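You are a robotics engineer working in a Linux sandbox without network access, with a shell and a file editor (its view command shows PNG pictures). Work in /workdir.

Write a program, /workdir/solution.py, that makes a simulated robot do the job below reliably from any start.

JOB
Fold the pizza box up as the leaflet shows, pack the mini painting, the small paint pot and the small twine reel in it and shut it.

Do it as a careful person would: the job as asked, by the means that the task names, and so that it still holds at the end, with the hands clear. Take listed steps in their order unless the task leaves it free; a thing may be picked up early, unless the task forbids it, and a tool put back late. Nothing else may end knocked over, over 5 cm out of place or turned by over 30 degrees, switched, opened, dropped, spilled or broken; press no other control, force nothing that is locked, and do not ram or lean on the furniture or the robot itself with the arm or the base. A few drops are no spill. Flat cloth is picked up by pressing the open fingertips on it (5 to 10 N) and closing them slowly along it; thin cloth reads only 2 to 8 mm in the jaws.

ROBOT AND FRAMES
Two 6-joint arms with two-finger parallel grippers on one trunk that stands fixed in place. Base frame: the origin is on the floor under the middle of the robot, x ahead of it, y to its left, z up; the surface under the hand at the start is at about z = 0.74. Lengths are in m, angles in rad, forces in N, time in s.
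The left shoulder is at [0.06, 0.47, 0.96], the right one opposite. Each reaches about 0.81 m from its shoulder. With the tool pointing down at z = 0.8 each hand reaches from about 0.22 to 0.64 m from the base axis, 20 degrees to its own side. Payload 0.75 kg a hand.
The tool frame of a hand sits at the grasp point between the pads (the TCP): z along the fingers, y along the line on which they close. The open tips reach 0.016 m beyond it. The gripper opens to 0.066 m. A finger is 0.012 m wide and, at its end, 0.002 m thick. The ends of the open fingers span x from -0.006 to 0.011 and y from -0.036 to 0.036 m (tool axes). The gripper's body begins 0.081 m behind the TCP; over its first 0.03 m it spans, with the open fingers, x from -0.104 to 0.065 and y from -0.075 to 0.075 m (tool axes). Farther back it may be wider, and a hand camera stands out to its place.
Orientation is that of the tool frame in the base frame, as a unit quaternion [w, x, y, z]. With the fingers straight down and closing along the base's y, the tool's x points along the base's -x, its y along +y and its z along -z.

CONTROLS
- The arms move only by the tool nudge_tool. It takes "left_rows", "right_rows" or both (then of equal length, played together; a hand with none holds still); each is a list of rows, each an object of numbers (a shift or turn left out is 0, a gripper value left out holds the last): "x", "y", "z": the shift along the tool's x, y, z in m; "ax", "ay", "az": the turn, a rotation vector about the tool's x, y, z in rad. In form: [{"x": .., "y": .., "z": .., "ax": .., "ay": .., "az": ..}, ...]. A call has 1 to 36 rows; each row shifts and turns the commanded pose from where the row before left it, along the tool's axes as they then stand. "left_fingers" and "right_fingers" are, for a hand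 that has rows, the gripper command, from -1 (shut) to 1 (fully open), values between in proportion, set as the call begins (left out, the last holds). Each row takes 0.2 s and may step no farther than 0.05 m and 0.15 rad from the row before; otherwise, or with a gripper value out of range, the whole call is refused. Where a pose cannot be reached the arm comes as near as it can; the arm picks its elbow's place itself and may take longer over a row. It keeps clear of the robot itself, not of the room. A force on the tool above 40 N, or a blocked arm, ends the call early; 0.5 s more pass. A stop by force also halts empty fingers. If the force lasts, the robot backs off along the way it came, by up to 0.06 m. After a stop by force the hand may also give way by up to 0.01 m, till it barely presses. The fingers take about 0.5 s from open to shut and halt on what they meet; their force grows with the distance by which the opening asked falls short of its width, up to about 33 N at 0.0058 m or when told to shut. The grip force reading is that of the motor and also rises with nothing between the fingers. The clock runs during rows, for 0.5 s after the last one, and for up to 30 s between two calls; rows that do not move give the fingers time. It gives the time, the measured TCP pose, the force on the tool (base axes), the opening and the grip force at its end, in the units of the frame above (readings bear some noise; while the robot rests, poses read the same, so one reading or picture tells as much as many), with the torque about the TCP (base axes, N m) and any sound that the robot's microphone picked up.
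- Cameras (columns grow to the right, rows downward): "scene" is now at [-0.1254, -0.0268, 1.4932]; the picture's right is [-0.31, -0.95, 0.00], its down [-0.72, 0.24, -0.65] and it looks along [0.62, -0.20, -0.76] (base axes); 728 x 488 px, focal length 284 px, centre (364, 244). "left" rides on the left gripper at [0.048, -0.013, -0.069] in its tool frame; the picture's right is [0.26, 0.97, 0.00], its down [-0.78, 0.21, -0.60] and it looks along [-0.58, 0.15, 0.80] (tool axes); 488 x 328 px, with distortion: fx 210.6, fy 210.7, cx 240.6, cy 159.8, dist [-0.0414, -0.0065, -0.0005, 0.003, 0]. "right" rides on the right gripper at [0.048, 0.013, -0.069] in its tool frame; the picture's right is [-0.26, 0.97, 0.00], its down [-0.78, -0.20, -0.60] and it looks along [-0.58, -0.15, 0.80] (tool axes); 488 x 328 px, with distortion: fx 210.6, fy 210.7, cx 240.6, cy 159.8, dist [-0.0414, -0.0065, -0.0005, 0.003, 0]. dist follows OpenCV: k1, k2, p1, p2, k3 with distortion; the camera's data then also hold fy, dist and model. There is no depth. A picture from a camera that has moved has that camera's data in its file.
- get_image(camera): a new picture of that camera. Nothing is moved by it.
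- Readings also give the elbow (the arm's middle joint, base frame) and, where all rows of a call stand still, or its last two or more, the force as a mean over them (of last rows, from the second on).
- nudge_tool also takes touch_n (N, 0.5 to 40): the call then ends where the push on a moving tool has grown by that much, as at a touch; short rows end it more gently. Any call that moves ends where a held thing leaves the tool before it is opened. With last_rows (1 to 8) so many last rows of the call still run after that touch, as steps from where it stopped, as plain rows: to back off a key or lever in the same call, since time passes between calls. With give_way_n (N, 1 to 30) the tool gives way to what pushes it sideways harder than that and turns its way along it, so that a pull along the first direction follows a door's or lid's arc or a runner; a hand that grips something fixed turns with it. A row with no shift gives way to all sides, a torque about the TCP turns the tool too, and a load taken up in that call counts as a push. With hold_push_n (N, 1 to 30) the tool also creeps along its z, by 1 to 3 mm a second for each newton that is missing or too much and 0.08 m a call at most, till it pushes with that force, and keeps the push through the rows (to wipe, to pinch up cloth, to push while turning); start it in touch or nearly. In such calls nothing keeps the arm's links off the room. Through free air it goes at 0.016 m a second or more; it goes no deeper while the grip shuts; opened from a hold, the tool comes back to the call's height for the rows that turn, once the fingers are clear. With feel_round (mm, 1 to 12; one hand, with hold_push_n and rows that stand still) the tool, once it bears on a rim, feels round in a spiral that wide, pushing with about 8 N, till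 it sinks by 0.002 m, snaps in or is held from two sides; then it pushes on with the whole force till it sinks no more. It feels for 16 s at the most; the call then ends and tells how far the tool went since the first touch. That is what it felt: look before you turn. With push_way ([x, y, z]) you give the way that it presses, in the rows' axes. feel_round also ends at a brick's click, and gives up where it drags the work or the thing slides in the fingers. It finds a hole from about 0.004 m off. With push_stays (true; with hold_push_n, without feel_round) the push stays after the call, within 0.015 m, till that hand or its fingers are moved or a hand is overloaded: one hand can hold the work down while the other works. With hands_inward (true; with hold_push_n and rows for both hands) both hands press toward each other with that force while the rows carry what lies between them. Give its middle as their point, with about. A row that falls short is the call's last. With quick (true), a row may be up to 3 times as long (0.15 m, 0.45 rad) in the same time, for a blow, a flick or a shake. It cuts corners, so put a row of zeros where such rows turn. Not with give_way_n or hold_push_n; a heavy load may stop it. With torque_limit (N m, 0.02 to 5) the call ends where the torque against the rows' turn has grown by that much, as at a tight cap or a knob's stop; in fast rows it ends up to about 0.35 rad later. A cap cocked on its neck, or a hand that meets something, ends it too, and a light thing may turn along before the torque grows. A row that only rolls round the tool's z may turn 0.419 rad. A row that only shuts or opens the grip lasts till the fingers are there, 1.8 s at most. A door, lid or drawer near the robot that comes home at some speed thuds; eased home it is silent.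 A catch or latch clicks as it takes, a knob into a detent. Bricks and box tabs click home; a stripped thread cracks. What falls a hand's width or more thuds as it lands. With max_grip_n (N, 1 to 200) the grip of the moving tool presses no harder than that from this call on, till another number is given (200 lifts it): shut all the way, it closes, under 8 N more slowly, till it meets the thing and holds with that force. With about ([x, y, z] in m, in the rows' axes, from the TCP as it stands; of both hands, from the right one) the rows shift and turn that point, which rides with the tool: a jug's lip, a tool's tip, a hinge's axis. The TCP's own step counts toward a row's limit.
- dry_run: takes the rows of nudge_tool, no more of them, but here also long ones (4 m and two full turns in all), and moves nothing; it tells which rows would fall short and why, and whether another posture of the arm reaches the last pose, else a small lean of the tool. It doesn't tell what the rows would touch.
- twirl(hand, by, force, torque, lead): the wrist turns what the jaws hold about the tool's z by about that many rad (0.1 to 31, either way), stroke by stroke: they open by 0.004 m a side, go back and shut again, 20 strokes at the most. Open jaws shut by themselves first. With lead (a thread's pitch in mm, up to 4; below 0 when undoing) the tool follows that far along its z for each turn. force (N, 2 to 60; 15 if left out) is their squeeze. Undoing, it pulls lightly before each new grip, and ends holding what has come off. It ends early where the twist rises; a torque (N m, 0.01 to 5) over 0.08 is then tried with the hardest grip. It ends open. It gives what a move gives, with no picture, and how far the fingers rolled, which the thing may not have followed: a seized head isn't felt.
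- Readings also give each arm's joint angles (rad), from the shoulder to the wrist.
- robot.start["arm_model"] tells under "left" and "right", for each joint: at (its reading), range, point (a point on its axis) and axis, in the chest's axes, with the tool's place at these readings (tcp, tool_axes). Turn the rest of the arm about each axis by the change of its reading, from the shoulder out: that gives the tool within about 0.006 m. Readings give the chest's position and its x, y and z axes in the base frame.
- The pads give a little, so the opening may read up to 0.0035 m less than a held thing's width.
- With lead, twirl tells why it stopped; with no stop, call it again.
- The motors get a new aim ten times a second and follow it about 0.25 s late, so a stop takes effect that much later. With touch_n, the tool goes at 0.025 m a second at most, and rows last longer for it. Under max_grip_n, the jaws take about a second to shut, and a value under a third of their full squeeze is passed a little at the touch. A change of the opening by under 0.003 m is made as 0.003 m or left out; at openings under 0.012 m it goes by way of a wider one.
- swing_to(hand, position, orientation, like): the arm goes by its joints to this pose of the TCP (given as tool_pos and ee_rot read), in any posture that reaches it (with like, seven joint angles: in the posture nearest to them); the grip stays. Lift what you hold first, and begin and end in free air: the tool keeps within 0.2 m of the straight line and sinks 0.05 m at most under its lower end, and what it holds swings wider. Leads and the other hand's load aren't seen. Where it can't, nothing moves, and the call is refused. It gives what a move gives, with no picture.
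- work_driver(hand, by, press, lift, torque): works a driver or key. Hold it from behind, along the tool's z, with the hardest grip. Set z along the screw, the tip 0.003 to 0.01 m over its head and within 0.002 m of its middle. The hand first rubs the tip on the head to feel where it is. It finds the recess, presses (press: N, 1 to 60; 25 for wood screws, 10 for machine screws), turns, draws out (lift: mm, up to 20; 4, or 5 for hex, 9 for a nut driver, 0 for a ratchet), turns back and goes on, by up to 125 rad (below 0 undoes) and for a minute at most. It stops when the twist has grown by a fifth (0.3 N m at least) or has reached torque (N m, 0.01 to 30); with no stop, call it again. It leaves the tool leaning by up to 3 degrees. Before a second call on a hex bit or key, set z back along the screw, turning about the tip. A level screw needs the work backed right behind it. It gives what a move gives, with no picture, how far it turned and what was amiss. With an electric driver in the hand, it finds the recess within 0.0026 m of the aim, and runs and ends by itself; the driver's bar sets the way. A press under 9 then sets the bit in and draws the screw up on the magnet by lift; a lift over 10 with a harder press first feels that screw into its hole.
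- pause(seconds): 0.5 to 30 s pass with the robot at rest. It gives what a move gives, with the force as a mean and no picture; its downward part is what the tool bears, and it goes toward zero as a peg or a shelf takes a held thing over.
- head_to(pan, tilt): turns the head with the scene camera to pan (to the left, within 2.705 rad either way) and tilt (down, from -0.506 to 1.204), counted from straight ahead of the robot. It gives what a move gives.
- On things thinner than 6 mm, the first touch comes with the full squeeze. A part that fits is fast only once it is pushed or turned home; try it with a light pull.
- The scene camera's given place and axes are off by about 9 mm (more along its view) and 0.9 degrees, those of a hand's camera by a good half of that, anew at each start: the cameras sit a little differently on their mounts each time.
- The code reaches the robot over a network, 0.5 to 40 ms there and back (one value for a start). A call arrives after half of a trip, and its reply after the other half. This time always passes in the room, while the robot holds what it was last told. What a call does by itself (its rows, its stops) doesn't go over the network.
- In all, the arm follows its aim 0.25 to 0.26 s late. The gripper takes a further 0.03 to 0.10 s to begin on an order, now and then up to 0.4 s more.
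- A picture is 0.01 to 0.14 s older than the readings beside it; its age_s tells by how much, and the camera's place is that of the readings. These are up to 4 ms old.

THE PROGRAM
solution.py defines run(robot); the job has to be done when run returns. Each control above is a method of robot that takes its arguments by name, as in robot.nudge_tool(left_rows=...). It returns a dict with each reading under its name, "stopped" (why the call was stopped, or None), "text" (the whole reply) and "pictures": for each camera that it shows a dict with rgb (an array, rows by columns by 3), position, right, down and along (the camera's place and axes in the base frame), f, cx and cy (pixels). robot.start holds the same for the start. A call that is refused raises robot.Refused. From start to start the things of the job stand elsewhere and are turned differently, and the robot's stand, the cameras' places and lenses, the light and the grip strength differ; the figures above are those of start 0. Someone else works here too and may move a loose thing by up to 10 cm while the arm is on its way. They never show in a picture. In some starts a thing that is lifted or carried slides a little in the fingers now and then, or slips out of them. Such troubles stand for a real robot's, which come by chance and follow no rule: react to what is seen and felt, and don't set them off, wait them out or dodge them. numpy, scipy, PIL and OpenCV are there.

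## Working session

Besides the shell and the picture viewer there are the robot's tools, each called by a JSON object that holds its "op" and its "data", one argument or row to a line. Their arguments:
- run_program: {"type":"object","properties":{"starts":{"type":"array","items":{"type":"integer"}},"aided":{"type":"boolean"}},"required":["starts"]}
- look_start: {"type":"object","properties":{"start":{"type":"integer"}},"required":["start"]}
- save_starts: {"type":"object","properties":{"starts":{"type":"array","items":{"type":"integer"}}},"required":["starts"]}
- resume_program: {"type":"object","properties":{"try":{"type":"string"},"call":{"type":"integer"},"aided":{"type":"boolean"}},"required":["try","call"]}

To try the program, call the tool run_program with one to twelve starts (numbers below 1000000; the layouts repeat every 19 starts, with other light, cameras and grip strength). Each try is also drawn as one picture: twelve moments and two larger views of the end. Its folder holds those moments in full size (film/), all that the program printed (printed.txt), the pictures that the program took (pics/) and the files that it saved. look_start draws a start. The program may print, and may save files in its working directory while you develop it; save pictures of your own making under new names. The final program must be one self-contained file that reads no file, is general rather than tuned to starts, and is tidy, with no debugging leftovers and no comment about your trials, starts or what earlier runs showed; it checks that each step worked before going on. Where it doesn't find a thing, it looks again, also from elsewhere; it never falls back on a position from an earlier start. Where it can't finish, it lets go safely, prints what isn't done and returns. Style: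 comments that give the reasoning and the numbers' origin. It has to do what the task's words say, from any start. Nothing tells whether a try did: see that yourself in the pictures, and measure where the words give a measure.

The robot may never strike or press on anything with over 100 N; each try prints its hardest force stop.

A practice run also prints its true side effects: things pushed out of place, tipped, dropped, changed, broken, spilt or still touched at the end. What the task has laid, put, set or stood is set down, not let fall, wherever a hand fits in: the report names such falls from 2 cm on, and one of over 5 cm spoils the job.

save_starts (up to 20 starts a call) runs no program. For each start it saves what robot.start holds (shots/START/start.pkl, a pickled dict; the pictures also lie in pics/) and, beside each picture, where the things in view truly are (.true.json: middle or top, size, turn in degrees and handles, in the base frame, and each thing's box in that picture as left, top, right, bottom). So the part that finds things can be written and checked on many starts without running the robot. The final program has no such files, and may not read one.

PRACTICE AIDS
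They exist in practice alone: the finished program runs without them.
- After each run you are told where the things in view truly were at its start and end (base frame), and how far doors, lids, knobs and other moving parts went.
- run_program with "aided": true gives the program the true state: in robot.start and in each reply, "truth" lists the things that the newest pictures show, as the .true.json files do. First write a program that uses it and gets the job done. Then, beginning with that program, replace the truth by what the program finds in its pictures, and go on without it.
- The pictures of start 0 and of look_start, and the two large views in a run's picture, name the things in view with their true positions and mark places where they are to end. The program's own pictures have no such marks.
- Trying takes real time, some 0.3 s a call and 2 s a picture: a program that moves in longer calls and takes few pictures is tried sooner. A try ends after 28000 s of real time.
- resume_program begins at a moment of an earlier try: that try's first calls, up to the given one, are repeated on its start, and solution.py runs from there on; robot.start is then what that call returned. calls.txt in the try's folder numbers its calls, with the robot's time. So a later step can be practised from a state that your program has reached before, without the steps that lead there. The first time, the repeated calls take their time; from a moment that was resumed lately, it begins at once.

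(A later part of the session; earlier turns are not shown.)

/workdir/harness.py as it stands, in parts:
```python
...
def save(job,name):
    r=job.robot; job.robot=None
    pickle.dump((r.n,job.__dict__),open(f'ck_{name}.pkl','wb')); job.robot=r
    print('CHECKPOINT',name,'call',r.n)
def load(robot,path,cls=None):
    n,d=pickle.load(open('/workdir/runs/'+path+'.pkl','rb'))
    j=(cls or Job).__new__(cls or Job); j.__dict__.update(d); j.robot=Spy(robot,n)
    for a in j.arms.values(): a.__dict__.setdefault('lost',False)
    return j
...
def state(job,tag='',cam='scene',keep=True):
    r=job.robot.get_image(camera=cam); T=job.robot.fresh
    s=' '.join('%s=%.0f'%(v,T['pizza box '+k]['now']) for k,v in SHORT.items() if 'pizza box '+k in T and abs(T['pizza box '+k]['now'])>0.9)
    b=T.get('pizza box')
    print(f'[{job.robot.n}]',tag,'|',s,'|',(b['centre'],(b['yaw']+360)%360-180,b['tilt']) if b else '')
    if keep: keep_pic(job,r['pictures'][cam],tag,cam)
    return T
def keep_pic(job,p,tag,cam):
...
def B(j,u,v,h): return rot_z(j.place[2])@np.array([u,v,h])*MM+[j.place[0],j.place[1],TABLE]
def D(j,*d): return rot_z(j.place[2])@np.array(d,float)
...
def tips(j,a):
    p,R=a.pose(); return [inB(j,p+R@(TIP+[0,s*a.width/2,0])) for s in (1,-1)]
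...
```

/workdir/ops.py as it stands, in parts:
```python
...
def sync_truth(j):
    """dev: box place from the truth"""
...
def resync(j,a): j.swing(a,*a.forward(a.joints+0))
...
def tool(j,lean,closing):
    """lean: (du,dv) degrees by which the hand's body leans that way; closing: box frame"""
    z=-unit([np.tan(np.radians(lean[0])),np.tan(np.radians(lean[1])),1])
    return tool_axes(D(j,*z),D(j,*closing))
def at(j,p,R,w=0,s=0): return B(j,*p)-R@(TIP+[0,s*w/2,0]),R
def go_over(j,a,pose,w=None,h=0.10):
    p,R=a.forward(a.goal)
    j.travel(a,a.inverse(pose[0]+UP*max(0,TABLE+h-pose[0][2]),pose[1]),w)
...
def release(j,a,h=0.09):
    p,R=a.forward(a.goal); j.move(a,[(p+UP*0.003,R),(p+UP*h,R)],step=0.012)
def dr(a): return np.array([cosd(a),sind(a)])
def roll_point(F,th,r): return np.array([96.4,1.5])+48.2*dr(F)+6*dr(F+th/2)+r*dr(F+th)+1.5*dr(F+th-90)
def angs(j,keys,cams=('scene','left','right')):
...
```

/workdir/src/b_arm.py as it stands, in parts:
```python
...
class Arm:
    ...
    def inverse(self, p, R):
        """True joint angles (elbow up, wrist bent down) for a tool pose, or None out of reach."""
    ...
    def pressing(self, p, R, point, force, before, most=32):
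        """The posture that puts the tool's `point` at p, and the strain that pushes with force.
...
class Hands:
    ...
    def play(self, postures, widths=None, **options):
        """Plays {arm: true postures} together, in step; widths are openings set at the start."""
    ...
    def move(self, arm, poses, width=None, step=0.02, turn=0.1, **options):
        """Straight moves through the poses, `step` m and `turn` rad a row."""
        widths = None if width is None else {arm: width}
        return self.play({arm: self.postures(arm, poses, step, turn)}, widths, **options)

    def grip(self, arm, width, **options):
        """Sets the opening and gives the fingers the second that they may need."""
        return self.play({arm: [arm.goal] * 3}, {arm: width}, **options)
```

```bash
cd /workdir; cat src/c_blank.py src/e_job.py mk.py mont.py; cat runs/047_start12/printed.txt; ls runs/047_start12
```

```text
# ---------------------------------------------------------------- the box

# The blank's panels in mm, measured on hand-camera pictures of the flat blank. The box's frame
# lies in the middle of its bottom: v (its y) points to the front wall, u (its x) to the side
# that is far from the robot. Each entry: parent, two points of the crease (walking from the
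# first to the second, the panel lies to the left), outline.
def _panels():
    def whole(half):
        return half + [(-u, v) for u, v in reversed(half)]

    panels = {
        "bottom": (None, None, whole([(91.7, 96.4), (91.7, -96.4)])),
        "front": ("bottom", ((-90, 96.4), (90, 96.4)), whole([(92.7, 144.6), (92.7, 96.4)])),
        "top": ("front", ((-90, 144.6), (90, 144.6)), whole([(88.7, 150.6), (88.9, 144.6)])),
        "inner": ("top", ((-90, 150.6), (90, 150.6)),
                  whole([(34.5, 198.3), (34.5, 201.2), (67.5, 201.2), (67.5, 198.3), (86.2, 198.3),
                         (88.7, 150.6)])),
        "back": ("bottom", ((90, -96.4), (-90, -96.4)), whole([(92.0, -96.4), (92.0, -144.4)])),
        "lid": ("back", ((90, -144.4), (-90, -144.4)), whole([(87.0, -144.4), (87.0, -327.4)])),
        "flap": ("lid", ((90, -327.4), (-90, -327.4)), whole([(82.5, -327.4), (70.6, -367.6)])),
    }
    far = {
        "side": ("bottom", ((91.7, 90), (91.7, -90)),
                 [(91.7, 92.9), (139.6, 92.9), (139.6, -92.9), (91.7, -92.9)]),
        "front ear": ("side", ((90, 92.9), (140, 92.9)),
                      [(94.8, 92.9), (94.8, 153.7), (128, 153.7), (137.8, 134.5), (137.8, 92.9)]),
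        "back ear": ("side", ((140, -92.9), (90, -92.9)),
                     [(137.7, -92.9), (137.7, -128.6), (127.8, -148.2), (94.8, -148.2), (94.8, -92.9)]),
        "wing": ("lid", ((87, -150), (87, -320)),
                 [(87, -150.4), (98.4, -154.5), (111, -166.5), (120, -180), (127, -194.4), (127, -305.3),
                  (87, -321.4)]),
    }
    for name, (parent, crease, outline) in far.items():
        for end, s in (("far ", 1), ("near ", -1)):
            panels[end + name] = (end + parent if parent in far else parent,
                                  [(s * u, v) for u, v in crease][::s],
                                  [(s * u, v) for u, v in outline][::s])
    return panels


PANELS = _panels()


def flat_features():
    """Sample points on the flat blank's upper face: along its outline and along its creases.

    Returns points, directions in which the card lies to the right, and which are creases."""
    outlines = [np.array(outline, np.float32) for _, _, outline in PANELS.values()]
    points, directions, creases = [], [], []

    def covered(q):
        return any(cv2.pointPolygonTest(o, (float(q[0]), float(q[1])), False) >= 0 for o in outlines)

    def walk(a, b):
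        length = np.linalg.norm(b - a)
        return [a + (b - a) * s / length for s in np.arange(3, length - 2, 4)], unit(b - a)

    for outline in outlines:
        for a, b in zip(outline, np.roll(outline, -1, 0)):
            spots, d = walk(a, b)
            out = np.array([-d[1], d[0]])
            for q in spots:
                if not any(covered(q + out * k) for k in (1, 3, 5, 7)):
                    points.append(q), directions.append(d), creases.append(False)
    for name, (_, crease, _) in PANELS.items():
        if name not in ("bottom", "top", "inner"):      # the roll's two creases blur into one
            spots, d = walk(*np.array(crease, float))
            out = np.array([-d[1], d[0]])
            for q in spots:
                at_slot = name == "front" and 28 < abs(q[0]) < 73
                if not at_slot and all(covered(q + 4 * e) for e in (d, -d, out, -out)):
                    points.append(q), directions.append(d), creases.append(True)
    lift = lambda a: np.column_stack([a, np.zeros(len(a))])
    return lift(np.array(points) * MM), lift(np.array(directions)), np.array(creases)


FLAT_POINTS, FLAT_DIRECTIONS, FLAT_CREASES = flat_features()


def flat_in_room(place, points):
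    """Points of the flat blank's upper face in the base frame; place is (x, y, turn)."""
    return points @ rot_z(place[2]).T + [place[0], place[1], TABLE + CARD]


class Shot:
    """A picture, with its colours scaled so that the bare table reads (1, 1, 1)."""

    def __init__(self, name, picture, joints=None, width=None):
        self.name, self.joints, self.width = name, joints, width
        self.given = Camera.of(picture)
        raw = np.asarray(picture["rgb"], np.float32)
        self.rgb = raw / self.table_colour(raw)
        smooth = cv2.GaussianBlur(self.rgb, (0, 0), 0.65)
        self.light = smooth.mean(-1)
        self.brown = smooth[..., 0] - smooth[..., 2]    # card about 0.3, table 0, fingers 0

    def table_colour(self, raw):
        # Of the bright pixels that look onto the work area, the table's are the least brown
        # ones but for the bluish tray, which is darker.
        rows, cols = np.mgrid[2:raw.shape[0]:6, 2:raw.shape[1]:6].reshape(2, -1)
        spots = self.given.on_level(np.column_stack([cols, rows]), TABLE)
        seen = raw[rows, cols]
        near = (spots[:, 0] > 0.15) & (spots[:, 0] < 0.75) & (np.abs(spots[:, 1] + 0.1) < 0.6)
        seen = seen[near] if near.sum() > 100 else seen
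        seen = seen[seen.mean(1) > 0.7 * np.percentile(seen.mean(1), 90)]
        tint = np.log((seen[:, 0] + 1) / (seen[:, 2] + 1))
        return np.median(seen[tint < np.percentile(tint, 10) + 0.12], 0) + 1


def find_blank(shot, camera):
    """Rough place of the flat blank, by matching its shape on a top view. Also how well it fits."""
    cell = 0.004
    xs, ys = np.arange(-0.2, 1.0, cell), np.arange(-0.95, 0.65, cell)
    view = level_view(shot.rgb, camera, xs, ys, TABLE + CARD)
    with np.errstate(invalid="ignore", divide="ignore"):
        green, blue = view[..., 1] / view[..., 0], view[..., 2] / view[..., 0]
        lit = view.mean(-1) > 0.45
        card = lit & (blue > 0.5) & (blue < 0.84) & (green > 0.72) & (green < 0.93)
        votes = card.astype(np.float32) - (lit & (blue > 0.9))      # dark or unseen cells abstain
    half = 105
    best = (-np.inf, None)
    for turn in np.radians(np.arange(-60, 61, 2)):
        shape = np.zeros((2 * half + 1,) * 2, np.uint8)
        for _, _, outline in PANELS.values():
            corners = np.array(outline) * MM @ rot_z(turn)[:2, :2].T / cell + half
            cv2.fillPoly(shape, [np.round(corners[:, ::-1] * 16).astype(np.int32)], 1, shift=4)
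        ring = cv2.dilate(shape, np.ones((7, 7), np.uint8)) - shape
        score = cv2.matchTemplate(votes, shape.astype(np.float32) - ring, cv2.TM_CCORR) / shape.sum()
        i, j = np.unravel_index(score.argmax(), score.shape)
        if score[i, j] > best[0]:
            best = (score[i, j], np.array([xs[i + half], ys[j + half], turn]))
    return best[1], best[0]


def edge_frames(camera, points, directions):
    """Pixels of edge points, with each edge's direction and normal in the picture."""
    at = camera.project(points)
    tangent = unit(camera.project(points + directions * MM) - at)
    return at, tangent, np.column_stack([tangent[:, 1], -tangent[:, 0]])


def in_picture(shot, at, margin=3):
    rows, cols = shot.light.shape
    return ((at > margin) & (at < np.array([cols, rows]) - 1 - margin)).all(-1)


def match_flat(shot, camera, place, reach):
    """Finds the flat blank's outline and creases within `reach` px of where they are expected.

    Returns the model points found, the pixels where they lie and the edges' normals there."""
    points = flat_in_room(place, FLAT_POINTS)
    at, tangent, normal = edge_frames(camera, points, FLAT_DIRECTIONS @ rot_z(place[2]).T)
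    use = in_picture(shot, at) & (camera.depth(points) > 0.02)
    if reach > 8 or shot.name == "scene":       # creases are faint: trust them only when close
        use &= ~FLAT_CREASES
    at, tangent, normal, crease = at[use], tangent[use], normal[use], FLAT_CREASES[use]
    steps = np.arange(-reach - 4, reach + 4.1, 0.5)
    brown = profiles(shot.brown, at, tangent, normal, steps)
    light = profiles(shot.light, at, tangent, normal, steps)
    flanks = np.minimum(light[:, :-16], light[:, 16:])
    outline = brown[:, 6:-10] - brown[:, 10:-6]
    valley = 3 * (flanks - light[:, 8:-8]) * (np.minimum(brown[:, :-16], brown[:, 16:]) > 0.13)
    shift, height = peaks(np.where(crease[:, None], valley, outline) * (flanks > 0.4), steps[8:-8])
    found = height > 0.07
    return FLAT_POINTS[use][found], (at + normal * shift[:, None])[found], normal[found]


def match_fingers(shot, camera, reach):
    """Finds the hand's own fingers (dark on light); camera is given in the tool frame."""
    points, directions, sides = finger_outline(shot.width)
    at, tangent, normal = edge_frames(camera, points, directions)
    normal = -normal * sides[:, None]
    steps = np.arange(-reach - 2, reach + 2.1, 0.5)
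    light = profiles(shot.light, at, tangent, normal, steps)
    shift, height = peaks((light[:, 6:-2] - light[:, 2:-6]) * (light[:, :-8] < 0.45), steps[4:-4])
    found = height > 0.12
    return points[found], (at + normal * shift[:, None])[found], normal[found]


def misfit(camera, points, pixels, normals):
    return ((camera.project(points) - pixels) * normals).sum(1)


def robust_fit(residuals, start, scale, steps=12):
    """Gauss-Newton steps with Cauchy weights. residuals(x) gives (measurements, priors)."""
    x = np.array(start, float)
    for _ in range(steps):
        r, prior = residuals(x)
        weights = np.r_[1 / np.sqrt(1 + (r / scale) ** 2), np.ones(len(prior))]
        now = np.r_[r, prior]
        J = np.column_stack([np.concatenate(residuals(x + d)) - now for d in np.eye(len(x)) * 1e-5]) / 1e-5
        step = np.linalg.lstsq(J * weights[:, None], -now * weights, rcond=None)[0]
        x += step
        if np.abs(step).max() < 2e-5:
            break
    return x


def fit_camera_to_blank(shot, camera, place, reaches):
    """The camera's pose as the flat blank shows it, and the number of edge points that agree."""
    for reach in reaches:
        points, pixels, normals = match_flat(shot, camera, place, reach)
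        points = flat_in_room(place, points)
        spread = np.r_[[0.02] * 3, [0.1] * 3] / max(1, reach / 4)
        camera = camera.moved(robust_fit(
            lambda x: (misfit(camera.moved(x), points, pixels, normals), x / spread),
            np.zeros(6), max(0.4, reach / 6), 6))
    return camera, int((np.abs(misfit(camera, points, pixels, normals)) < 0.7).sum())


def fit_mount(arm, shots):
    """Where the hand's camera sits, as the fingers in its pictures show it."""
    best = (-1, None)
    for dx, dy in ((0, 0), (5, 0), (-5, 0), (0, 5), (0, -5)):
        x = np.array([dx, dy, 0, 0, 0, 0]) * MM
        for reach in (20, 10, 5, 2):
            found = [match_fingers(s, arm.given_camera.moved(x), reach) for s in shots]
            found = [np.concatenate(part) for part in zip(*found)]
            x = robust_fit(lambda x: (misfit(arm.given_camera.moved(x), *found), x / MOUNT_SPREAD),
                           x, max(0.4, reach / 6), 6)
        agree = int((np.abs(misfit(arm.given_camera.moved(x), *found)) < 0.7).sum())
        if agree > best[0]:
            best = (agree, x)
    return best[1]


# Expected errors (given: about 9 mm and 0.9 degrees for the scene camera, half of that for a
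# hand's, 2 to 6 degrees for the hand), per pixel of misfit.
SCENE_SPREAD = np.r_[[0.009] * 3, [0.016] * 3]
MOUNT_SPREAD = SCENE_SPREAD * 0.6
JOINT_SPREAD = np.array([0.03, 0.015, 0.015, 0.06, 0.06, 0.06])


def calibrate(arms, scene_shot, scene_error, place, hand_shots):
    """Fits the blank's place, the scene camera and both arms' errors to all pictures at once.

    hand_shots holds (shot, camera as the blank shows it). Sets the arms' errors and returns
    the scene camera's error and the blank's place."""
    used = [arm for arm in arms.values() if any(s.name == arm.name for s, _ in hand_shots)]
    views = [(s, match_flat(s, camera, at, 2)) for s, (camera, at) in hand_shots]
    fingers = {arm.name: [np.concatenate(part) for part in zip(*[
        match_fingers(s, arm.given_camera.moved(arm.mount), 2)
        for s, _ in hand_shots if s.name == arm.name])] for arm in used}
    from_above = match_flat(scene_shot, scene_shot.given.moved(scene_error), place, 2)

    def residuals(x):
        place, scene = x[:3], x[3:9]
        r = [misfit(scene_shot.given.moved(scene), flat_in_room(place, from_above[0]), *from_above[1:])]
        prior = [scene / SCENE_SPREAD]
        for arm, own in zip(used, x[9:].reshape(-1, 12)):
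            arm.offsets, arm.mount = own[:6], own[6:]
            r.append(2 * misfit(arm.given_camera.moved(arm.mount), *fingers[arm.name]))
            prior += [arm.offsets / JOINT_SPREAD, arm.mount / MOUNT_SPREAD]
        # Each picture's points share the play of the joints, so they count as far fewer.
        r += [0.4 * misfit(arms[s.name].camera(s.joints), flat_in_room(place, points[::2]),
                           pixels[::2], normals[::2]) for s, (points, pixels, normals) in views]
        return np.concatenate(r), np.concatenate(prior)

    x = np.concatenate([place, scene_error] + [np.r_[arm.offsets, arm.mount] for arm in used])
    for scale in (5, 0.6):
        x = robust_fit(residuals, x, scale, 5)
    error = np.median(np.abs(residuals(x)[0]))
    return x[3:9], x[:3], error


# ---------------------------------------------------------------- the job

PARK = {"left": np.array([0.28, 0.50, 1.03]), "right": np.array([0.28, -0.55, 1.03])}


class Job(Hands):

    def survey_postures(self, arm, count):
        """Postures, as unlike as can be, from which the arm's camera sees much of the blank."""
        outline = flat_in_room(self.place, FLAT_POINTS[~FLAT_CREASES])
        found = []
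        for turn, lean, way, x, y, z in itertools.product(
                np.radians(range(-120, 121, 60)), (0.15, 0.55), np.radians(range(0, 360, 60)),
                (0.31, 0.38), self.place[1] + np.array([-0.12, 0.04, 0.2]), (0.84, 0.9)):
            p = np.array([x, y, z])
            R = rot(lean * np.array([np.cos(way), np.sin(way), 0])) @ rot_z(turn) @ DOWN
            q = arm.inverse(p, R)
            hull = hand_hull(OPEN) @ R.T + p
            # The leaflet stands no nearer than x = 0.46 and leans back; the base plate ends at 0.2.
            clear = (hull[:, 0] < 0.44 + 0.3 * (hull[:, 2] - TABLE)).all() and hull[:, 0].min() > 0.22
            if arm.ease(q) < 0.1 or abs(q[3]) > 1.0 or not clear:
                continue
            camera = arm.given_camera.carried(p, R)
            at = camera.project(outline)
            # The fingers fill the picture's lower corners.
            lowest = np.where(np.abs(at[:, 0] - 240) < 80, 310, 130)
            seen = (at > 10).all(1) & (at[:, 0] < 478) & (at[:, 1] < lowest)
            found.append((np.sum(seen / np.linalg.norm(outline - camera.t, axis=1)), q))
        found.sort(key=lambda entry: -entry[0])
        good = [q for _, q in found[:max(count * 4, len(found) // 4)]]
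        chosen = good[:1]
        while len(chosen) < min(count, len(good)):
            chosen.append(max(good, key=lambda q: min(np.linalg.norm((q - c) * [2, 1, 1, 2, 2, 0.5])
                                                      for c in chosen)))
        return sorted(chosen, key=lambda q: q[5])

    def travel(self, arm, q, width=None):
        """By the joints to a posture in free air."""
        n = int(max(1, np.ceil(np.abs((q - arm.goal) / [1, 1, 1, 1.6, 1.6, 2]).max() / 0.06)))
        path = [arm.goal + (q - arm.goal) * i / n for i in range(1, n + 1)]
        return self.play({arm: path + [q]}, None if width is None else {arm: width})

    def survey(self):
        """Finds the blank, and measures on it the errors of the cameras and the joint readings."""
        for arm in self.arms.values():
            self.swing(arm, PARK[arm.name], DOWN)
        above = self.shot("scene")
        self.place, _ = find_blank(above, above.given)
        camera, _ = fit_camera_to_blank(above, above.given, self.place, (6, 3, 2))
        self.scene_error = np.r_[camera.t - above.given.t, rotvec(camera.R @ above.given.R.T)]
        views = []
        for arm in (self.arms["right"], self.arms["left"]):
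            shots = []
            for q in self.survey_postures(arm, 7):
                self.travel(arm, q)
                shots.append(self.shot(arm.name))
            self.travel(arm, arm.inverse(PARK[arm.name], DOWN))
            arm.mount = fit_mount(arm, shots)
            for shot in shots:
                camera = arm.camera(shot.joints)
                fits = [fit_camera_to_blank(shot, camera.moved(np.r_[0, 0, 0, 0, 0, turn]), self.place,
                                            (30, 16, 8, 4, 2)) for turn in (0, -0.07, 0.07)]
                camera, agree = max(fits, key=lambda fit: fit[1])
                print(arm.name, agree, end="; ")
                if agree > 80:
                    views.append((shot, (camera, self.place)))
        self.scene_error, self.place, error = calibrate(self.arms, above, self.scene_error, self.place, views)
        for arm in self.arms.values():
            arm.goal = arm.joints + arm.offsets
        print("calibrated", error)
import glob
open('core.py','w').write(''.join(open(f).read() for f in sorted(glob.glob('src/*.py'))))
import sys,cv2,glob,numpy as np
run=sys.argv[1]; ids=[int(x) for x in sys.argv[2:]]
ims=[]
for i in ids:
    f=glob.glob(f'runs/{run}*/pics/{i:03d}_*.png')[0]; im=cv2.imread(f)
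    if 'scene' in f: im=cv2.resize(im[110:374,200:592],(488,328),interpolation=cv2.INTER_CUBIC)
    else: im=im[::-1,::-1].copy()
    cv2.putText(im,f.split('/')[-1],(4,16),0,0.5,(0,0,255),1); ims.append(im)
w=min(3,len(ims)); ims+=[ims[0]*0]*(-len(ims)%w)
cv2.imwrite('tmp/m.png',np.vstack([np.hstack(ims[i:i+w]) for i in range(0,len(ims),w)]))
pry [  5.1 192.6   5.8] [-4. 21.  3.]
pry [-12.4 162.5  52.5] F=30 T=12 I=13
rest F=10 T=1 I=3 [ 386. -120.   -1.]
F=89 T=7 I=9
rest F=42 T=1 I=4
[359] front | fS=78 nS=90 fFE=91 nFE=90 fBE=91 nBE=91 F=42 T=1 I=4 | ([0.386, -0.12, 0.741], -1.0, 0)
CHECKPOINT front call 359
F=82 T=4 I=5
(86, 35, 56) F=91 T=12 I=13 fS=78 fFE=92 nS=90 nFE=94 [-6. 10.  2.] w 56 g 0 [ 5.  4. -1.]
(86, 60, 56) F=91 T=32 I=16 fS=78 fFE=96 nS=89 nFE=108 [-6. 10.  3.] w 56 g 0 [5. 4. 2.]
(87, 80, 56) F=91 T=51 I=17 fS=81 fFE=101 nS=89 nFE=108 [-6. 12.  4.] w 56 g 0 [5. 3. 3.]
(88, 95, 52) F=91 T=66 I=17 fS=84 fFE=104 nS=89 nFE=106 [-7. 12.  4.] w 52 g 0 [6. 2. 4.]
(90, 110, 46) F=91 T=75 I=19 fS=87 fFE=103 nS=89 nFE=103 [-10.  18.   9.] w 47 g 1 [6. 2. 9.]
(91, 125, 41) F=91 T=71 I=29 fS=88 fFE=103 nS=89 nFE=104 [-4.  9. 13.] w 43 g 7 [ 8.  1. 16.]
(90, 138, 35) F=91 T=68 I=36 fS=88 fFE=102 nS=89 nFE=103 [ 4. -5. 11.] w 38 g 9 [ 8. -1. 21.]
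(90, 150, 28) F=91 T=64 I=46 fS=88 fFE=101 nS=89 nFE=102 [-2.  6. 12.] w 31 g 10 [10. -0. 26.]
(90, 162, 20) F=91 T=67 I=54 fS=89 fFE=99 nS=90 nFE=99 [-4. 10. 13.] w 24 g 13 [12. -1. 28.]
(90, 172, 14) F=91 T=96 I=58 fS=90 fFE=91 nS=90 nFE=92 [ 6. -6. 10.] w 16 g 8 [14. -0. 22.]
(90, 180, 8) F=90 T=97 I=61 fS=90 fFE=90 nS=90 nFE=90 [ 7. -9.  9.] w 14 g 31 [13. -2. 23.]
shut F=90 T=97 I=61 fS=90 fFE=90 0.0139
rest F=52 T=53 I=32 fS=86 fFE=88
[393] rolled | fS=86 nS=90 fFE=88 nFE=89 fBE=91 nBE=91 F=52 T=53 I=32 | ([0.389, -0.122, 0.741], -2.0, 0)
CHECKPOINT rolled call 393
calls.txt
ck_front.pkl
ck_rolled.pkl
film
film.png
pics
printed.txt
sheet.png
solution.py
```

View /workdir/runs/047_start12/sheet.png

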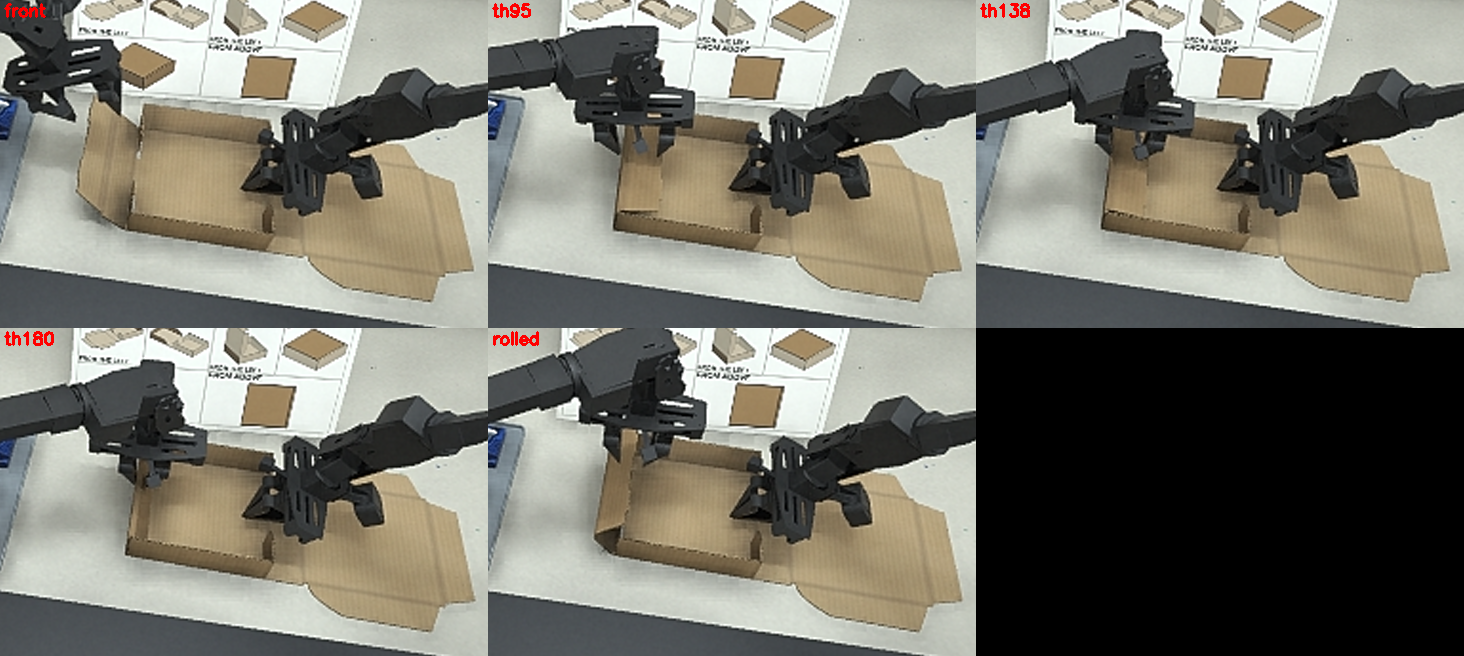

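View /workdir/start0/pics/000_scene.png

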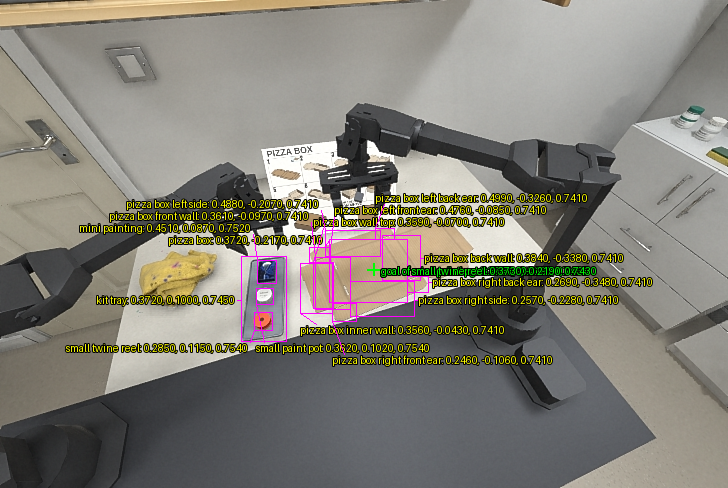

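```bash
cd /workdir; cat >> ops.py <<'EOF'

def roll2(j,l,side=-5,verbose=True):
    def R(lean): return tool(j,(side,lean),(0,1,0))
    def pt(w): return TIP-[0,w*MM/2,0]
    def P(F,th,r,lean,w,off=0):
        v,z=roll_point(F,th,r)+off*dr(F+th-90); return at(j,(0,v,z),R(lean),w*MM,-1)
    def say(tag): print(tag,angs(j,['F','T','I','fS','fFE','nS','nFE']),np.round(j.robot.last['left_contact_force']),'w %.0f g %.0f'%(l.width*1e3,j.robot.last['left_grip_force']),'P',tips(j,l)[1].round())
    go_over(j,l,P(40,10,42,40,56,15),0.056,0.12); j.move(l,[P(40,10,42,40,56,15),P(55,22,42,40,56),P(72,28,42,35,56)],step=0.008); say('up')
    j.move(l,[P(86,35,42,30,56),P(86,60,42,22,56),P(87,80,42,16,56)],step=0.008); say('80')
    for F,th,r,lean,w,f in ((88,95,42,10,52,4),(90,110,42,4,48,6),(90,125,43,0,46,7),(90,135,45,0,44,7)):
        v,z=roll_point(F,th,r); q=l.pressing(B(j,0,v,z),R(lean),pt(w),D(j,0,*(f*dr(F+th+90)*[0.3,1])),l.goal)
        j.play({l:[q,q]},{l:w*MM}); say(th)
    for w,z,f in ((44,8,7),(36,6,5),(28,6,4),(20,6,3),(12,6,3),(0,6,3)):
        q=l.pressing(B(j,0,99,z),R(0),TIP+[0,max(w,9)*MM/2,0],D(j,0,0,-f),l.goal)
        j.play({l:[q,q]},{l:w*MM}); say(w)
    keep_pic(j,j.robot.get_image(camera='scene')['pictures']['scene'],'shut','scene')
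    j.grip(l,0.03); release(j,l); print('rest',angs(j,['F','T','I','fS','fFE']))
EOF
cat > solution.py <<'EOF'
import sys; sys.path.insert(0,'/workdir')
from ops import *
def run(robot):
    j=load(robot,'047_start12/ck_front'); a=j.arms['right']; l=j.arms['left']
    roll2(j,l); state(j,'rolled'); save(j,'rolled')
EOF
```

```text
(no output)
```

{"op": "resume_program", "data": {
  "try": "047",
  "call": 359,
  "aided": true
}}

```text
refused: try: one of 035_start12, 036_start12, 037_start12, 038_start12, 039_start12, 040_start12, 041_start12, 042_start12, 043_start12, 044_start12, 046_start12, 047_start12
```

{"op": "resume_program", "data": {
  "try": "047_start12",
  "call": 359,
  "aided": true
}}

```text
start 12: the program ran to its end; ended at 521 s after 30 calls; force stops 0; side effects: none; picture: runs/048_start12/film.png
truly, at the start (base frame, m): pizza box middle [0.368, -0.109, 0.741], turned 165.0 degrees; mini painting middle [0.455, 0.193, 0.752], turned -92.0 degrees; pizza box inside top [0.367, -0.11, 0.743], turned 165.0 degrees; small paint pot middle [0.365, 0.197, 0.754], turned -92.0 degrees; small twine reel middle [0.288, 0.199, 0.754], turned -92.0 degrees; pizza box right side middle [0.256, -0.079, 0.741], turned to 0.0 degrees (shut 90.0, open 0.0); pizza box right front ear middle [0.287, 0.039, 0.741], turned to -0.0 degrees (shut 90.0, open 0.0); pizza box front wall middle [0.399, 0.008, 0.741], turned to -0.0 degrees (shut 90.0, open 0.0); pizza box right back ear middle [0.226, -0.196, 0.741], turned to 0.0 degrees (shut 90.0, open 0.0); pizza box wall top middle [0.406, 0.034, 0.741], turned to -0.0 degrees (shut 90.0, open 0.0); pizza box inner wall middle [0.412, 0.06, 0.741], turned to 0.0 degrees (shut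 90.0, open 0.0); pizza box back wall middle [0.337, -0.226, 0.741], turned to -0.0 degrees (shut 90.0, open 0.0); pizza box left side middle [0.48, -0.138, 0.741], turned to 0.0 degrees (shut 90.0, open 0.0); pizza box left front ear middle [0.511, -0.02, 0.741], turned to -0.0 degrees (shut 90.0, open 0.0); pizza box left back ear middle [0.449, -0.255, 0.741], turned to 0.0 degrees (shut 90.0, open 0.0); kit tray middle [0.375, 0.196, 0.745], turned -92.0 degrees
truly, at the end (base frame, m): pizza box middle [0.385, -0.119, 0.742], turned 179.0 degrees; mini painting middle [0.455, 0.193, 0.752], turned -92.0 degrees; pizza box inside top [0.385, -0.121, 0.743], turned 179.0 degrees; small paint pot middle [0.365, 0.197, 0.754], turned -92.0 degrees; small twine reel middle [0.288, 0.199, 0.754], turned -92.0 degrees; pizza box back wall middle [0.383, -0.24, 0.742], turned to -0.0 degrees (shut 90.0, open 0.0); pizza box left back ear middle [0.448, -0.213, 0.765], turned to 91.2 degrees (shut 90.0, open 0.0); pizza box right back ear middle [0.319, -0.211, 0.765], turned to 90.9 degrees (shut 90.0, open 0.0); pizza box wall top middle [0.387, -0.026, 0.791], turned to 70.1 degrees (shut 90.0, open 0.0); pizza box inner wall middle [0.387, -0.031, 0.768], turned to 105.0 degrees (shut 90.0, open 0.0); pizza box front wall middle [0.387, -0.022, 0.766], turned to 89.5 degrees (shut 90.0, open 0.0); pizza box left front ear middle [0.449, -0.027, 0.766], turned to 89.6 degrees (shut 90.0, open 0.0); pizza box left side middle [0.477, -0.121, 0.766], turned to 90.0 degrees (shut 90.0, open 0.0); pizza box right front ear middle [0.325, -0.025, 0.765], turned to 89.6 degrees (shut 90.0, open 0.0); pizza box right side middle [0.294, -0.117, 0.766], turned to 90.0 degrees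 (shut 90.0, open 0.0); pizza box lid middle [0.381, -0.355, 0.741], turned to 0.0 degrees (shut 90.0, open 0.0)
truly, parts that move: pizza box right side turns from 90 (shut) to 0 (open) degrees: 0 at the start, 0 to 90.1 on the way, 90 at the end; pizza box right front ear turns from 90 (shut) to 0 (open) degrees: -0 at the start, -0 to 108.9 on the way, 89.6 at the end; pizza box front wall turns from 90 (shut) to 0 (open) degrees: -0 at the start, -0 to 91.3 on the way, 89.5 at the end; pizza box right back ear turns from 90 (shut) to 0 (open) degrees: 0 at the start, 0 to 91.1 on the way, 90.9 at the end; pizza box wall top turns from 90 (shut) to 0 (open) degrees: -0 at the start, -0 to 98.4 on the way, 70.1 at the end; pizza box inner wall turns from 90 (shut) to 0 (open) degrees: 0 at the start, 0 to 108.3 on the way, 105 at the end; pizza box back wall turns from 90 (shut) to 0 (open) degrees: -0 at the start, -0 to 1.3 on the way, -0 at the end; pizza box left side turns from 90 (shut) to 0 (open) degrees: 0 at the start, 0 to 91.6 on the way, 90 at the end
up F=82 T=4 I=5 fS=78 fFE=91 nS=90 nFE=90 [-5.  7.  1.] w 56 g 0 P [  4. 108.  95.]
80 F=91 T=50 I=18 fS=81 fFE=101 nS=89 nFE=109 [-7. 12.  4.] w 56 g 0 P [ 5. 58. 69.]
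95 F=91 T=66 I=17 fS=84 fFE=103 nS=89 nFE=105 [-4. 10.  4.] w 52 g 0 P [ 5. 56. 57.]
110 F=90 T=90 I=16 fS=91 fFE=98 nS=89 nFE=90 [-5. 11.  4.] w 48 g 1 P [ 5. 56. 40.]
125 F=90 T=96 I=16 fS=92 fFE=96 nS=90 nFE=90 [-7. 12.  4.] w 45 g 0 P [ 5. 57. 35.]
135 F=91 T=98 I=26 fS=92 fFE=94 nS=90 nFE=90 [  8. -13.   2.] w 45 g 0 P [ 5. 58. 26.]
44 F=90 T=98 I=29 fS=92 fFE=93 nS=90 nFE=90 [-6.  8.  5.] w 45 g 8 P [ 4. 55. 14.]
   [375] STOPPED stopped in row 2 (left hand): the held thing left the tool; the commanded pose is now the measured one
   [375] stopped in row 2 (left hand): the held thing left the tool; the commanded pose is now the measured one
36 F=88 T=97 I=47 fS=91 fFE=90 nS=90 nFE=90 [-5. 10.  1.] w 36 g 3 P [ 4. 65.  5.]
   [377] STOPPED stopped in row 2 (left hand): the held thing left the tool; the commanded pose is now the measured one
   [377] stopped in row 2 (left hand): the held thing left the tool; the commanded pose is now the measured one
28 F=89 T=97 I=57 fS=91 fFE=90 nS=90 nFE=90 [-3.  4.  0.] w 30 g 2 P [ 4. 72.  8.]
20 F=89 T=90 I=71 fS=91 fFE=90 nS=90 nFE=90 [ 5. -7. -4.] w 23 g 18 P [ 4. 77.  9.]
12 F=89 T=72 I=102 fS=90 fFE=90 nS=90 nFE=90 [ 2. -2. -4.] w 14 g 9 P [ 3. 86.  9.]
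0 F=90 T=72 I=108 fS=90 fFE=90 nS=90 nFE=90 [ 10. -17.  -5.] w 8 g 16 P [ 3. 91.  7.]
rest F=90 T=70 I=105 fS=90 fFE=90
[389] rolled | fS=90 nS=90 fFE=90 nFE=90 fBE=91 nBE=91 F=90 T=70 I=105 | ([0.385, -0.119, 0.742], -1.0, 0)
CHECKPOINT rolled call 389
```

```bash
cd /workdir; cat > solution.py <<'EOF'
import sys; sys.path.insert(0,'/workdir')
from ops import *
def run(robot):
    j=load(robot,'048_start12/ck_rolled'); a=j.arms['right']; l=j.arms['left']
    resync(j,l); sync_truth(j)
    for u in (0,50,-50):
        R=tool(j,(0,10),(-1,0,0))
        print(l.inverse(*at(j,(u,92,53),R)))
        go_over(j,l,at(j,(u,92,60),R),0.0); j.move(l,[at(j,(u,92,60),R)],step=0.012)
        for f in (5,10,18,26):
            j.play({l:[l.pressing(B(j,u,92,52),R,TIP,-UP*f,l.goal)]*2}); print(u,f,tips(j,l)[0].round(),np.round(j.robot.last['left_contact_force']),angs(j,'FTI'))
        if u==0: print(j.robot.last['text'])
        release(j,l,0.03); print('rest',angs(j,'FTI'))
    state(j,'pressed'); state(j,'pressed','right'); state(j,'pressed','left'); save(j,'pressed')
EOF
```

```text
(no output)
```

{"op": "resume_program", "data": {
  "try": "048_start12",
  "call": 389,
  "aided": true
}}

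```text
start 12: the program ran to its end; ended at 550 s after 41 calls; force stops 0; side effects: none; picture: runs/049_start12/film.png
truly, at the start (base frame, m): pizza box middle [0.368, -0.109, 0.741], turned 165.0 degrees; mini painting middle [0.455, 0.193, 0.752], turned -92.0 degrees; pizza box inside top [0.367, -0.11, 0.743], turned 165.0 degrees; small paint pot middle [0.365, 0.197, 0.754], turned -92.0 degrees; small twine reel middle [0.288, 0.199, 0.754], turned -92.0 degrees; pizza box right side middle [0.256, -0.079, 0.741], turned to 0.0 degrees (shut 90.0, open 0.0); pizza box right front ear middle [0.287, 0.039, 0.741], turned to -0.0 degrees (shut 90.0, open 0.0); pizza box front wall middle [0.399, 0.008, 0.741], turned to -0.0 degrees (shut 90.0, open 0.0); pizza box right back ear middle [0.226, -0.196, 0.741], turned to 0.0 degrees (shut 90.0, open 0.0); pizza box wall top middle [0.406, 0.034, 0.741], turned to -0.0 degrees (shut 90.0, open 0.0); pizza box inner wall middle [0.412, 0.06, 0.741], turned to 0.0 degrees (shut 90.0, open 0.0); pizza box back wall middle [0.337, -0.226, 0.741], turned to -0.0 degrees (shut 90.0, open 0.0); pizza box left side middle [0.48, -0.138, 0.741], turned to 0.0 degrees (shut 90.0, open 0.0); pizza box left front ear middle [0.511, -0.02, 0.741], turned to -0.0 degrees (shut 90.0, open 0.0); pizza box left back ear middle [0.449, -0.255, 0.741], turned to 0.0 degrees (shut 90.0, open 0.0); kit tray middle [0.375, 0.196, 0.745], turned -92.0 degrees
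truly, at the end (base frame, m): pizza box middle [0.386, -0.12, 0.742], turned 179.0 degrees; mini painting middle [0.455, 0.193, 0.752], turned -92.0 degrees; pizza box inside top [0.385, -0.121, 0.743], turned 179.0 degrees; small paint pot middle [0.365, 0.197, 0.754], turned -92.0 degrees; small twine reel middle [0.288, 0.199, 0.754], turned -92.0 degrees; pizza box back wall middle [0.383, -0.24, 0.742], turned to -0.0 degrees (shut 90.0, open 0.0); pizza box left back ear middle [0.449, -0.214, 0.766], turned to 91.2 degrees (shut 90.0, open 0.0); pizza box wall top middle [0.387, -0.026, 0.791], turned to 71.8 degrees (shut 90.0, open 0.0); pizza box right back ear middle [0.319, -0.211, 0.765], turned to 90.8 degrees (shut 90.0, open 0.0); pizza box inner wall middle [0.387, -0.032, 0.768], turned to 101.4 degrees (shut 90.0, open 0.0); pizza box front wall middle [0.387, -0.023, 0.766], turned to 89.2 degrees (shut 90.0, open 0.0); pizza box left side middle [0.478, -0.122, 0.766], turned to 88.2 degrees (shut 90.0, open 0.0); pizza box right side middle [0.294, -0.118, 0.766], turned to 90.0 degrees (shut 90.0, open 0.0); pizza box lid middle [0.381, -0.356, 0.741], turned to 0.0 degrees (shut 90.0, open 0.0); pizza box left lid wing middle [0.486, -0.361, 0.742], turned to 0.3 degrees (shut 90.0, open 0.0); pizza box right lid wing middle [0.275, -0.357, 0.742], turned to 0.2 degrees (shut 90.0, open 0.0)
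truly, parts that move: pizza box right side turns from 90 (shut) to 0 (open) degrees: 0 at the start, 0 to 90.1 on the way, 90 at the end; pizza box right front ear turns from 90 (shut) to 0 (open) degrees: -0 at the start, -0 to 108.9 on the way, 89.6 at the end; pizza box front wall turns from 90 (shut) to 0 (open) degrees: -0 at the start, -0 to 91.3 on the way, 89.2 at the end; pizza box right back ear turns from 90 (shut) to 0 (open) degrees: 0 at the start, 0 to 91 on the way, 90.8 at the end; pizza box wall top turns from 90 (shut) to 0 (open) degrees: -0 at the start, -0 to 98.4 on the way, 71.8 at the end; pizza box inner wall turns from 90 (shut) to 0 (open) degrees: 0 at the start, 0 to 108.3 on the way, 101.4 at the end; pizza box back wall turns from 90 (shut) to 0 (open) degrees: -0 at the start, -0.5 to 1.3 on the way, -0 at the end; pizza box left side turns from 90 (shut) to 0 (open) degrees: 0 at the start, 0 to 91.6 on the way, 88.2 at the end
[-0.9  0.9  0.9 -0.1  1.1 -2.5]
0 5 [-1. 92. 53.] [ 1. -0.  9.] F=90 T=70 I=105
0 10 [-1. 92. 53.] [-4.  5. 11.] F=89 T=71 I=104
0 18 [-1. 92. 52.] [ 2. -2. 20.] F=89 T=71 I=104
0 26 [-1. 93. 52.] [ 3. -2. 28.] F=89 T=71 I=104
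time: 530.0
left_tool_pos: [0.3841, -0.0302, 0.8073]
left_ee_rot: [-0.059, -0.693, 0.715, -0.075]
left_contact_force: [3.2, -2.2, 28.0]
left_ft_torque: [-0.16, 0.03, -0.01]
left_width: 0.0
left_grip_force: 25.9
left_joint angles: [0.965, 0.929, 0.0, 0.939, 0.101, 1.107, 2.468]
left_elbow: [0.2171, 0.243, 1.0918]
right_tool_pos: [0.3809, -0.1915, 0.756]
right_ee_rot: [-0.152, 0.686, 0.693, 0.16]
right_contact_force: [-0.5, -0.6, 0.7]
right_ft_torque: [0.02, -0.03, -0.03]
right_width: 0.0
right_grip_force: 25.5
right_joint angles: [0.543, 0.545, 0.0, 2.009, 0.866, 0.499, 1.347]
right_elbow: [0.237, -0.3642, 1.186]
left joints allow a turn about the tool's z of: [5.411, -0.524]
chest position: [-0.0005, -0.0002, 0.96]
chest axes: [[1.0, 0.0, 0.0003], [0.0, 1.0, 0.0], [-0.0003, 0.0, 1.0]]
head pan, tilt: [0.176, 0.969]
stops so far: 1, the hardest at 40 N
rest F=89 T=70 I=104
[-0.9  1.1  0.6 -0.1  1.3 -2.4]
50 5 [50. 95. 52.] [ 4. -4. 10.] F=89 T=71 I=104
50 10 [50. 95. 52.] [-7.  9. 14.] F=89 T=71 I=103
50 18 [50. 95. 52.] [ 3. -3. 20.] F=89 T=71 I=103
50 26 [50. 95. 52.] [ 10. -12.  29.] F=89 T=72 I=102
rest F=89 T=71 I=103
[-1.   0.8  1.2 -0.1  1.  -2.5]
-50 5 [-53.  94.  52.] [-1.  2.  7.] F=89 T=71 I=103
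-50 10 [-53.  94.  52.] [-2.  4. 11.] F=89 T=72 I=102
-50 18 [-53.  94.  52.] [-2.  4. 18.] F=89 T=72 I=102
-50 26 [-53.  94.  52.] [ 0.  0. 26.] F=89 T=72 I=101
rest F=89 T=72 I=101
[428] pressed | fS=88 nS=90 fFE=90 nFE=90 fBE=91 nBE=91 F=89 T=72 I=101 | ([0.386, -0.12, 0.742], -1.0, 0)
[429] pressed | fS=88 nS=90 fFE=90 nFE=90 fBE=91 nBE=91 F=89 T=72 I=101 | ([0.386, -0.12, 0.742], -1.0, 0)
[430] pressed | fS=88 nS=90 fBE=91 nBE=91 F=89 T=72 I=101 | ([0.386, -0.12, 0.742], -1.0, 0)
CHECKPOINT pressed call 430
```

View /workdir/runs/049_start12/sheet.png

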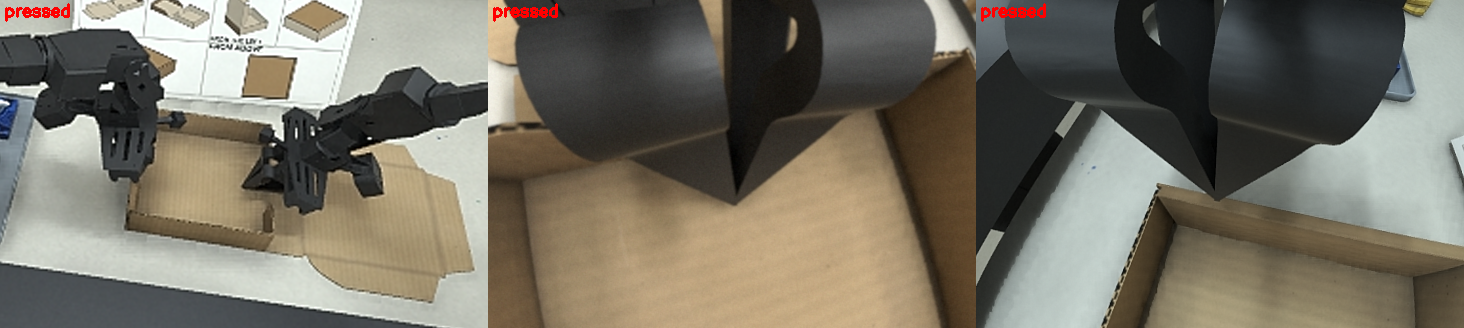

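```bash
cd /workdir; cat runs/048_start12/calls.txt | tail -32 | cut -c1-220; python3 - <<'EOF'
import json,glob
for f in glob.glob('shots/12/pics/*scene*.true.json')[:1]:
    for t in json.load(open(f)):
        if 'inner' in t['name'] or t['name']=='pizza box' or 'top' in t['name'] or 'lid' in t['name']: print(t)
EOF
```

```text
358 496.2 s get_image
359 496.3 s get_image
360 498.5 s nudge_tool
361 503.2 s nudge_tool
362 503.3 s get_image
363 505.6 s nudge_tool
364 505.7 s get_image
365 506.6 s nudge_tool
366 506.7 s get_image
367 507.6 s nudge_tool
368 507.7 s get_image
369 508.6 s nudge_tool
370 508.6 s get_image
371 509.6 s nudge_tool
372 509.6 s get_image
373 510.8 s nudge_tool
374 510.9 s get_image
375 512.3 s nudge_tool
376 512.3 s get_image
377 513.7 s nudge_tool
378 513.8 s get_image
379 514.7 s nudge_tool
380 514.8 s get_image
381 516.2 s nudge_tool
382 516.3 s get_image
383 517.2 s nudge_tool
384 517.3 s get_image
385 517.3 s get_image
386 518.5 s nudge_tool
387 520.8 s nudge_tool
388 520.9 s get_image
389 520.9 s get_imageTraceback (most recent call last):
  File "<stdin>", line 4, in <module>
TypeError: string indices must be integers, not 'str'
```

```bash
cd /workdir; ls runs/008_start12/pics | head -40; ls runs/049_start12/pics | tail -8; python3 - <<'EOF'
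import json,glob
for f in glob.glob('shots/12/pics/*scene*.true.json')[:1]:
    d=json.load(open(f)); print(d.keys())
    for t in d[list(d)[0]] if isinstance(d[list(d)[0]],list) else d[list(d)[1]]:
        if 'inner' in t['name'] or t['name']=='pizza box' or 'top' in t['name'] or 'lid' in t['name']: print(t)
EOF
python3 mont.py 008 $(ls runs/008_start12/pics | grep -v json | grep -v scene | sed -n 3,14p | cut -c1-3)
```

```text
000_left.json
000_left.png
000_right.json
000_right.png
000_scene.json
000_scene.png
003_scene.json
003_scene.png
007_right.json
007_right.png
010_right.json
010_right.png
012_right.json
012_right.png
015_right.json
015_right.png
018_right.json
018_right.png
020_right.json
020_right.png
023_right.json
023_right.png
027_left.json
027_left.png
030_left.json
030_left.png
032_left.json
032_left.png
035_left.json
035_left.png
037_left.json
037_left.png
040_left.json
040_left.png
042_left.json
042_left.png
475_scene.json
475_scene.png
476_scene.json
476_scene.png
477_right.json
477_right.png
478_left.json
478_left.png
dict_keys(['time_s', 'things'])
{'name': 'pizza box', 'centre': [0.368, -0.109, 0.741], 'size': [0.183, 0.193, 0.003], 'yaw': 165.0, 'tilt': 0, 'foot_top_z': [0.74, 0.743], 'box': [394, 225, 481, 302]}
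{'name': 'pizza box wall top', 'centre': [0.406, 0.034, 0.741], 'moves': 'turns', 'axis': [0.97, -0.25, 0.0], 'pivot': [0.405, 0.031, 0.741], 'now': -0.0, 'shut_open': [90.0, 0.0], 'box': [376, 221, 400, 268]}
{'name': 'pizza box inner wall', 'centre': [0.412, 0.06, 0.741], 'handles': [[0.416, 0.076, 0.741]], 'moves': 'turns', 'axis': [0.97, -0.25, 0.0], 'pivot': [0.406, 0.038, 0.741], 'now': 0.0, 'shut_open': [90.0, 0.0], 'box': [361, 216, 399, 267]}
```

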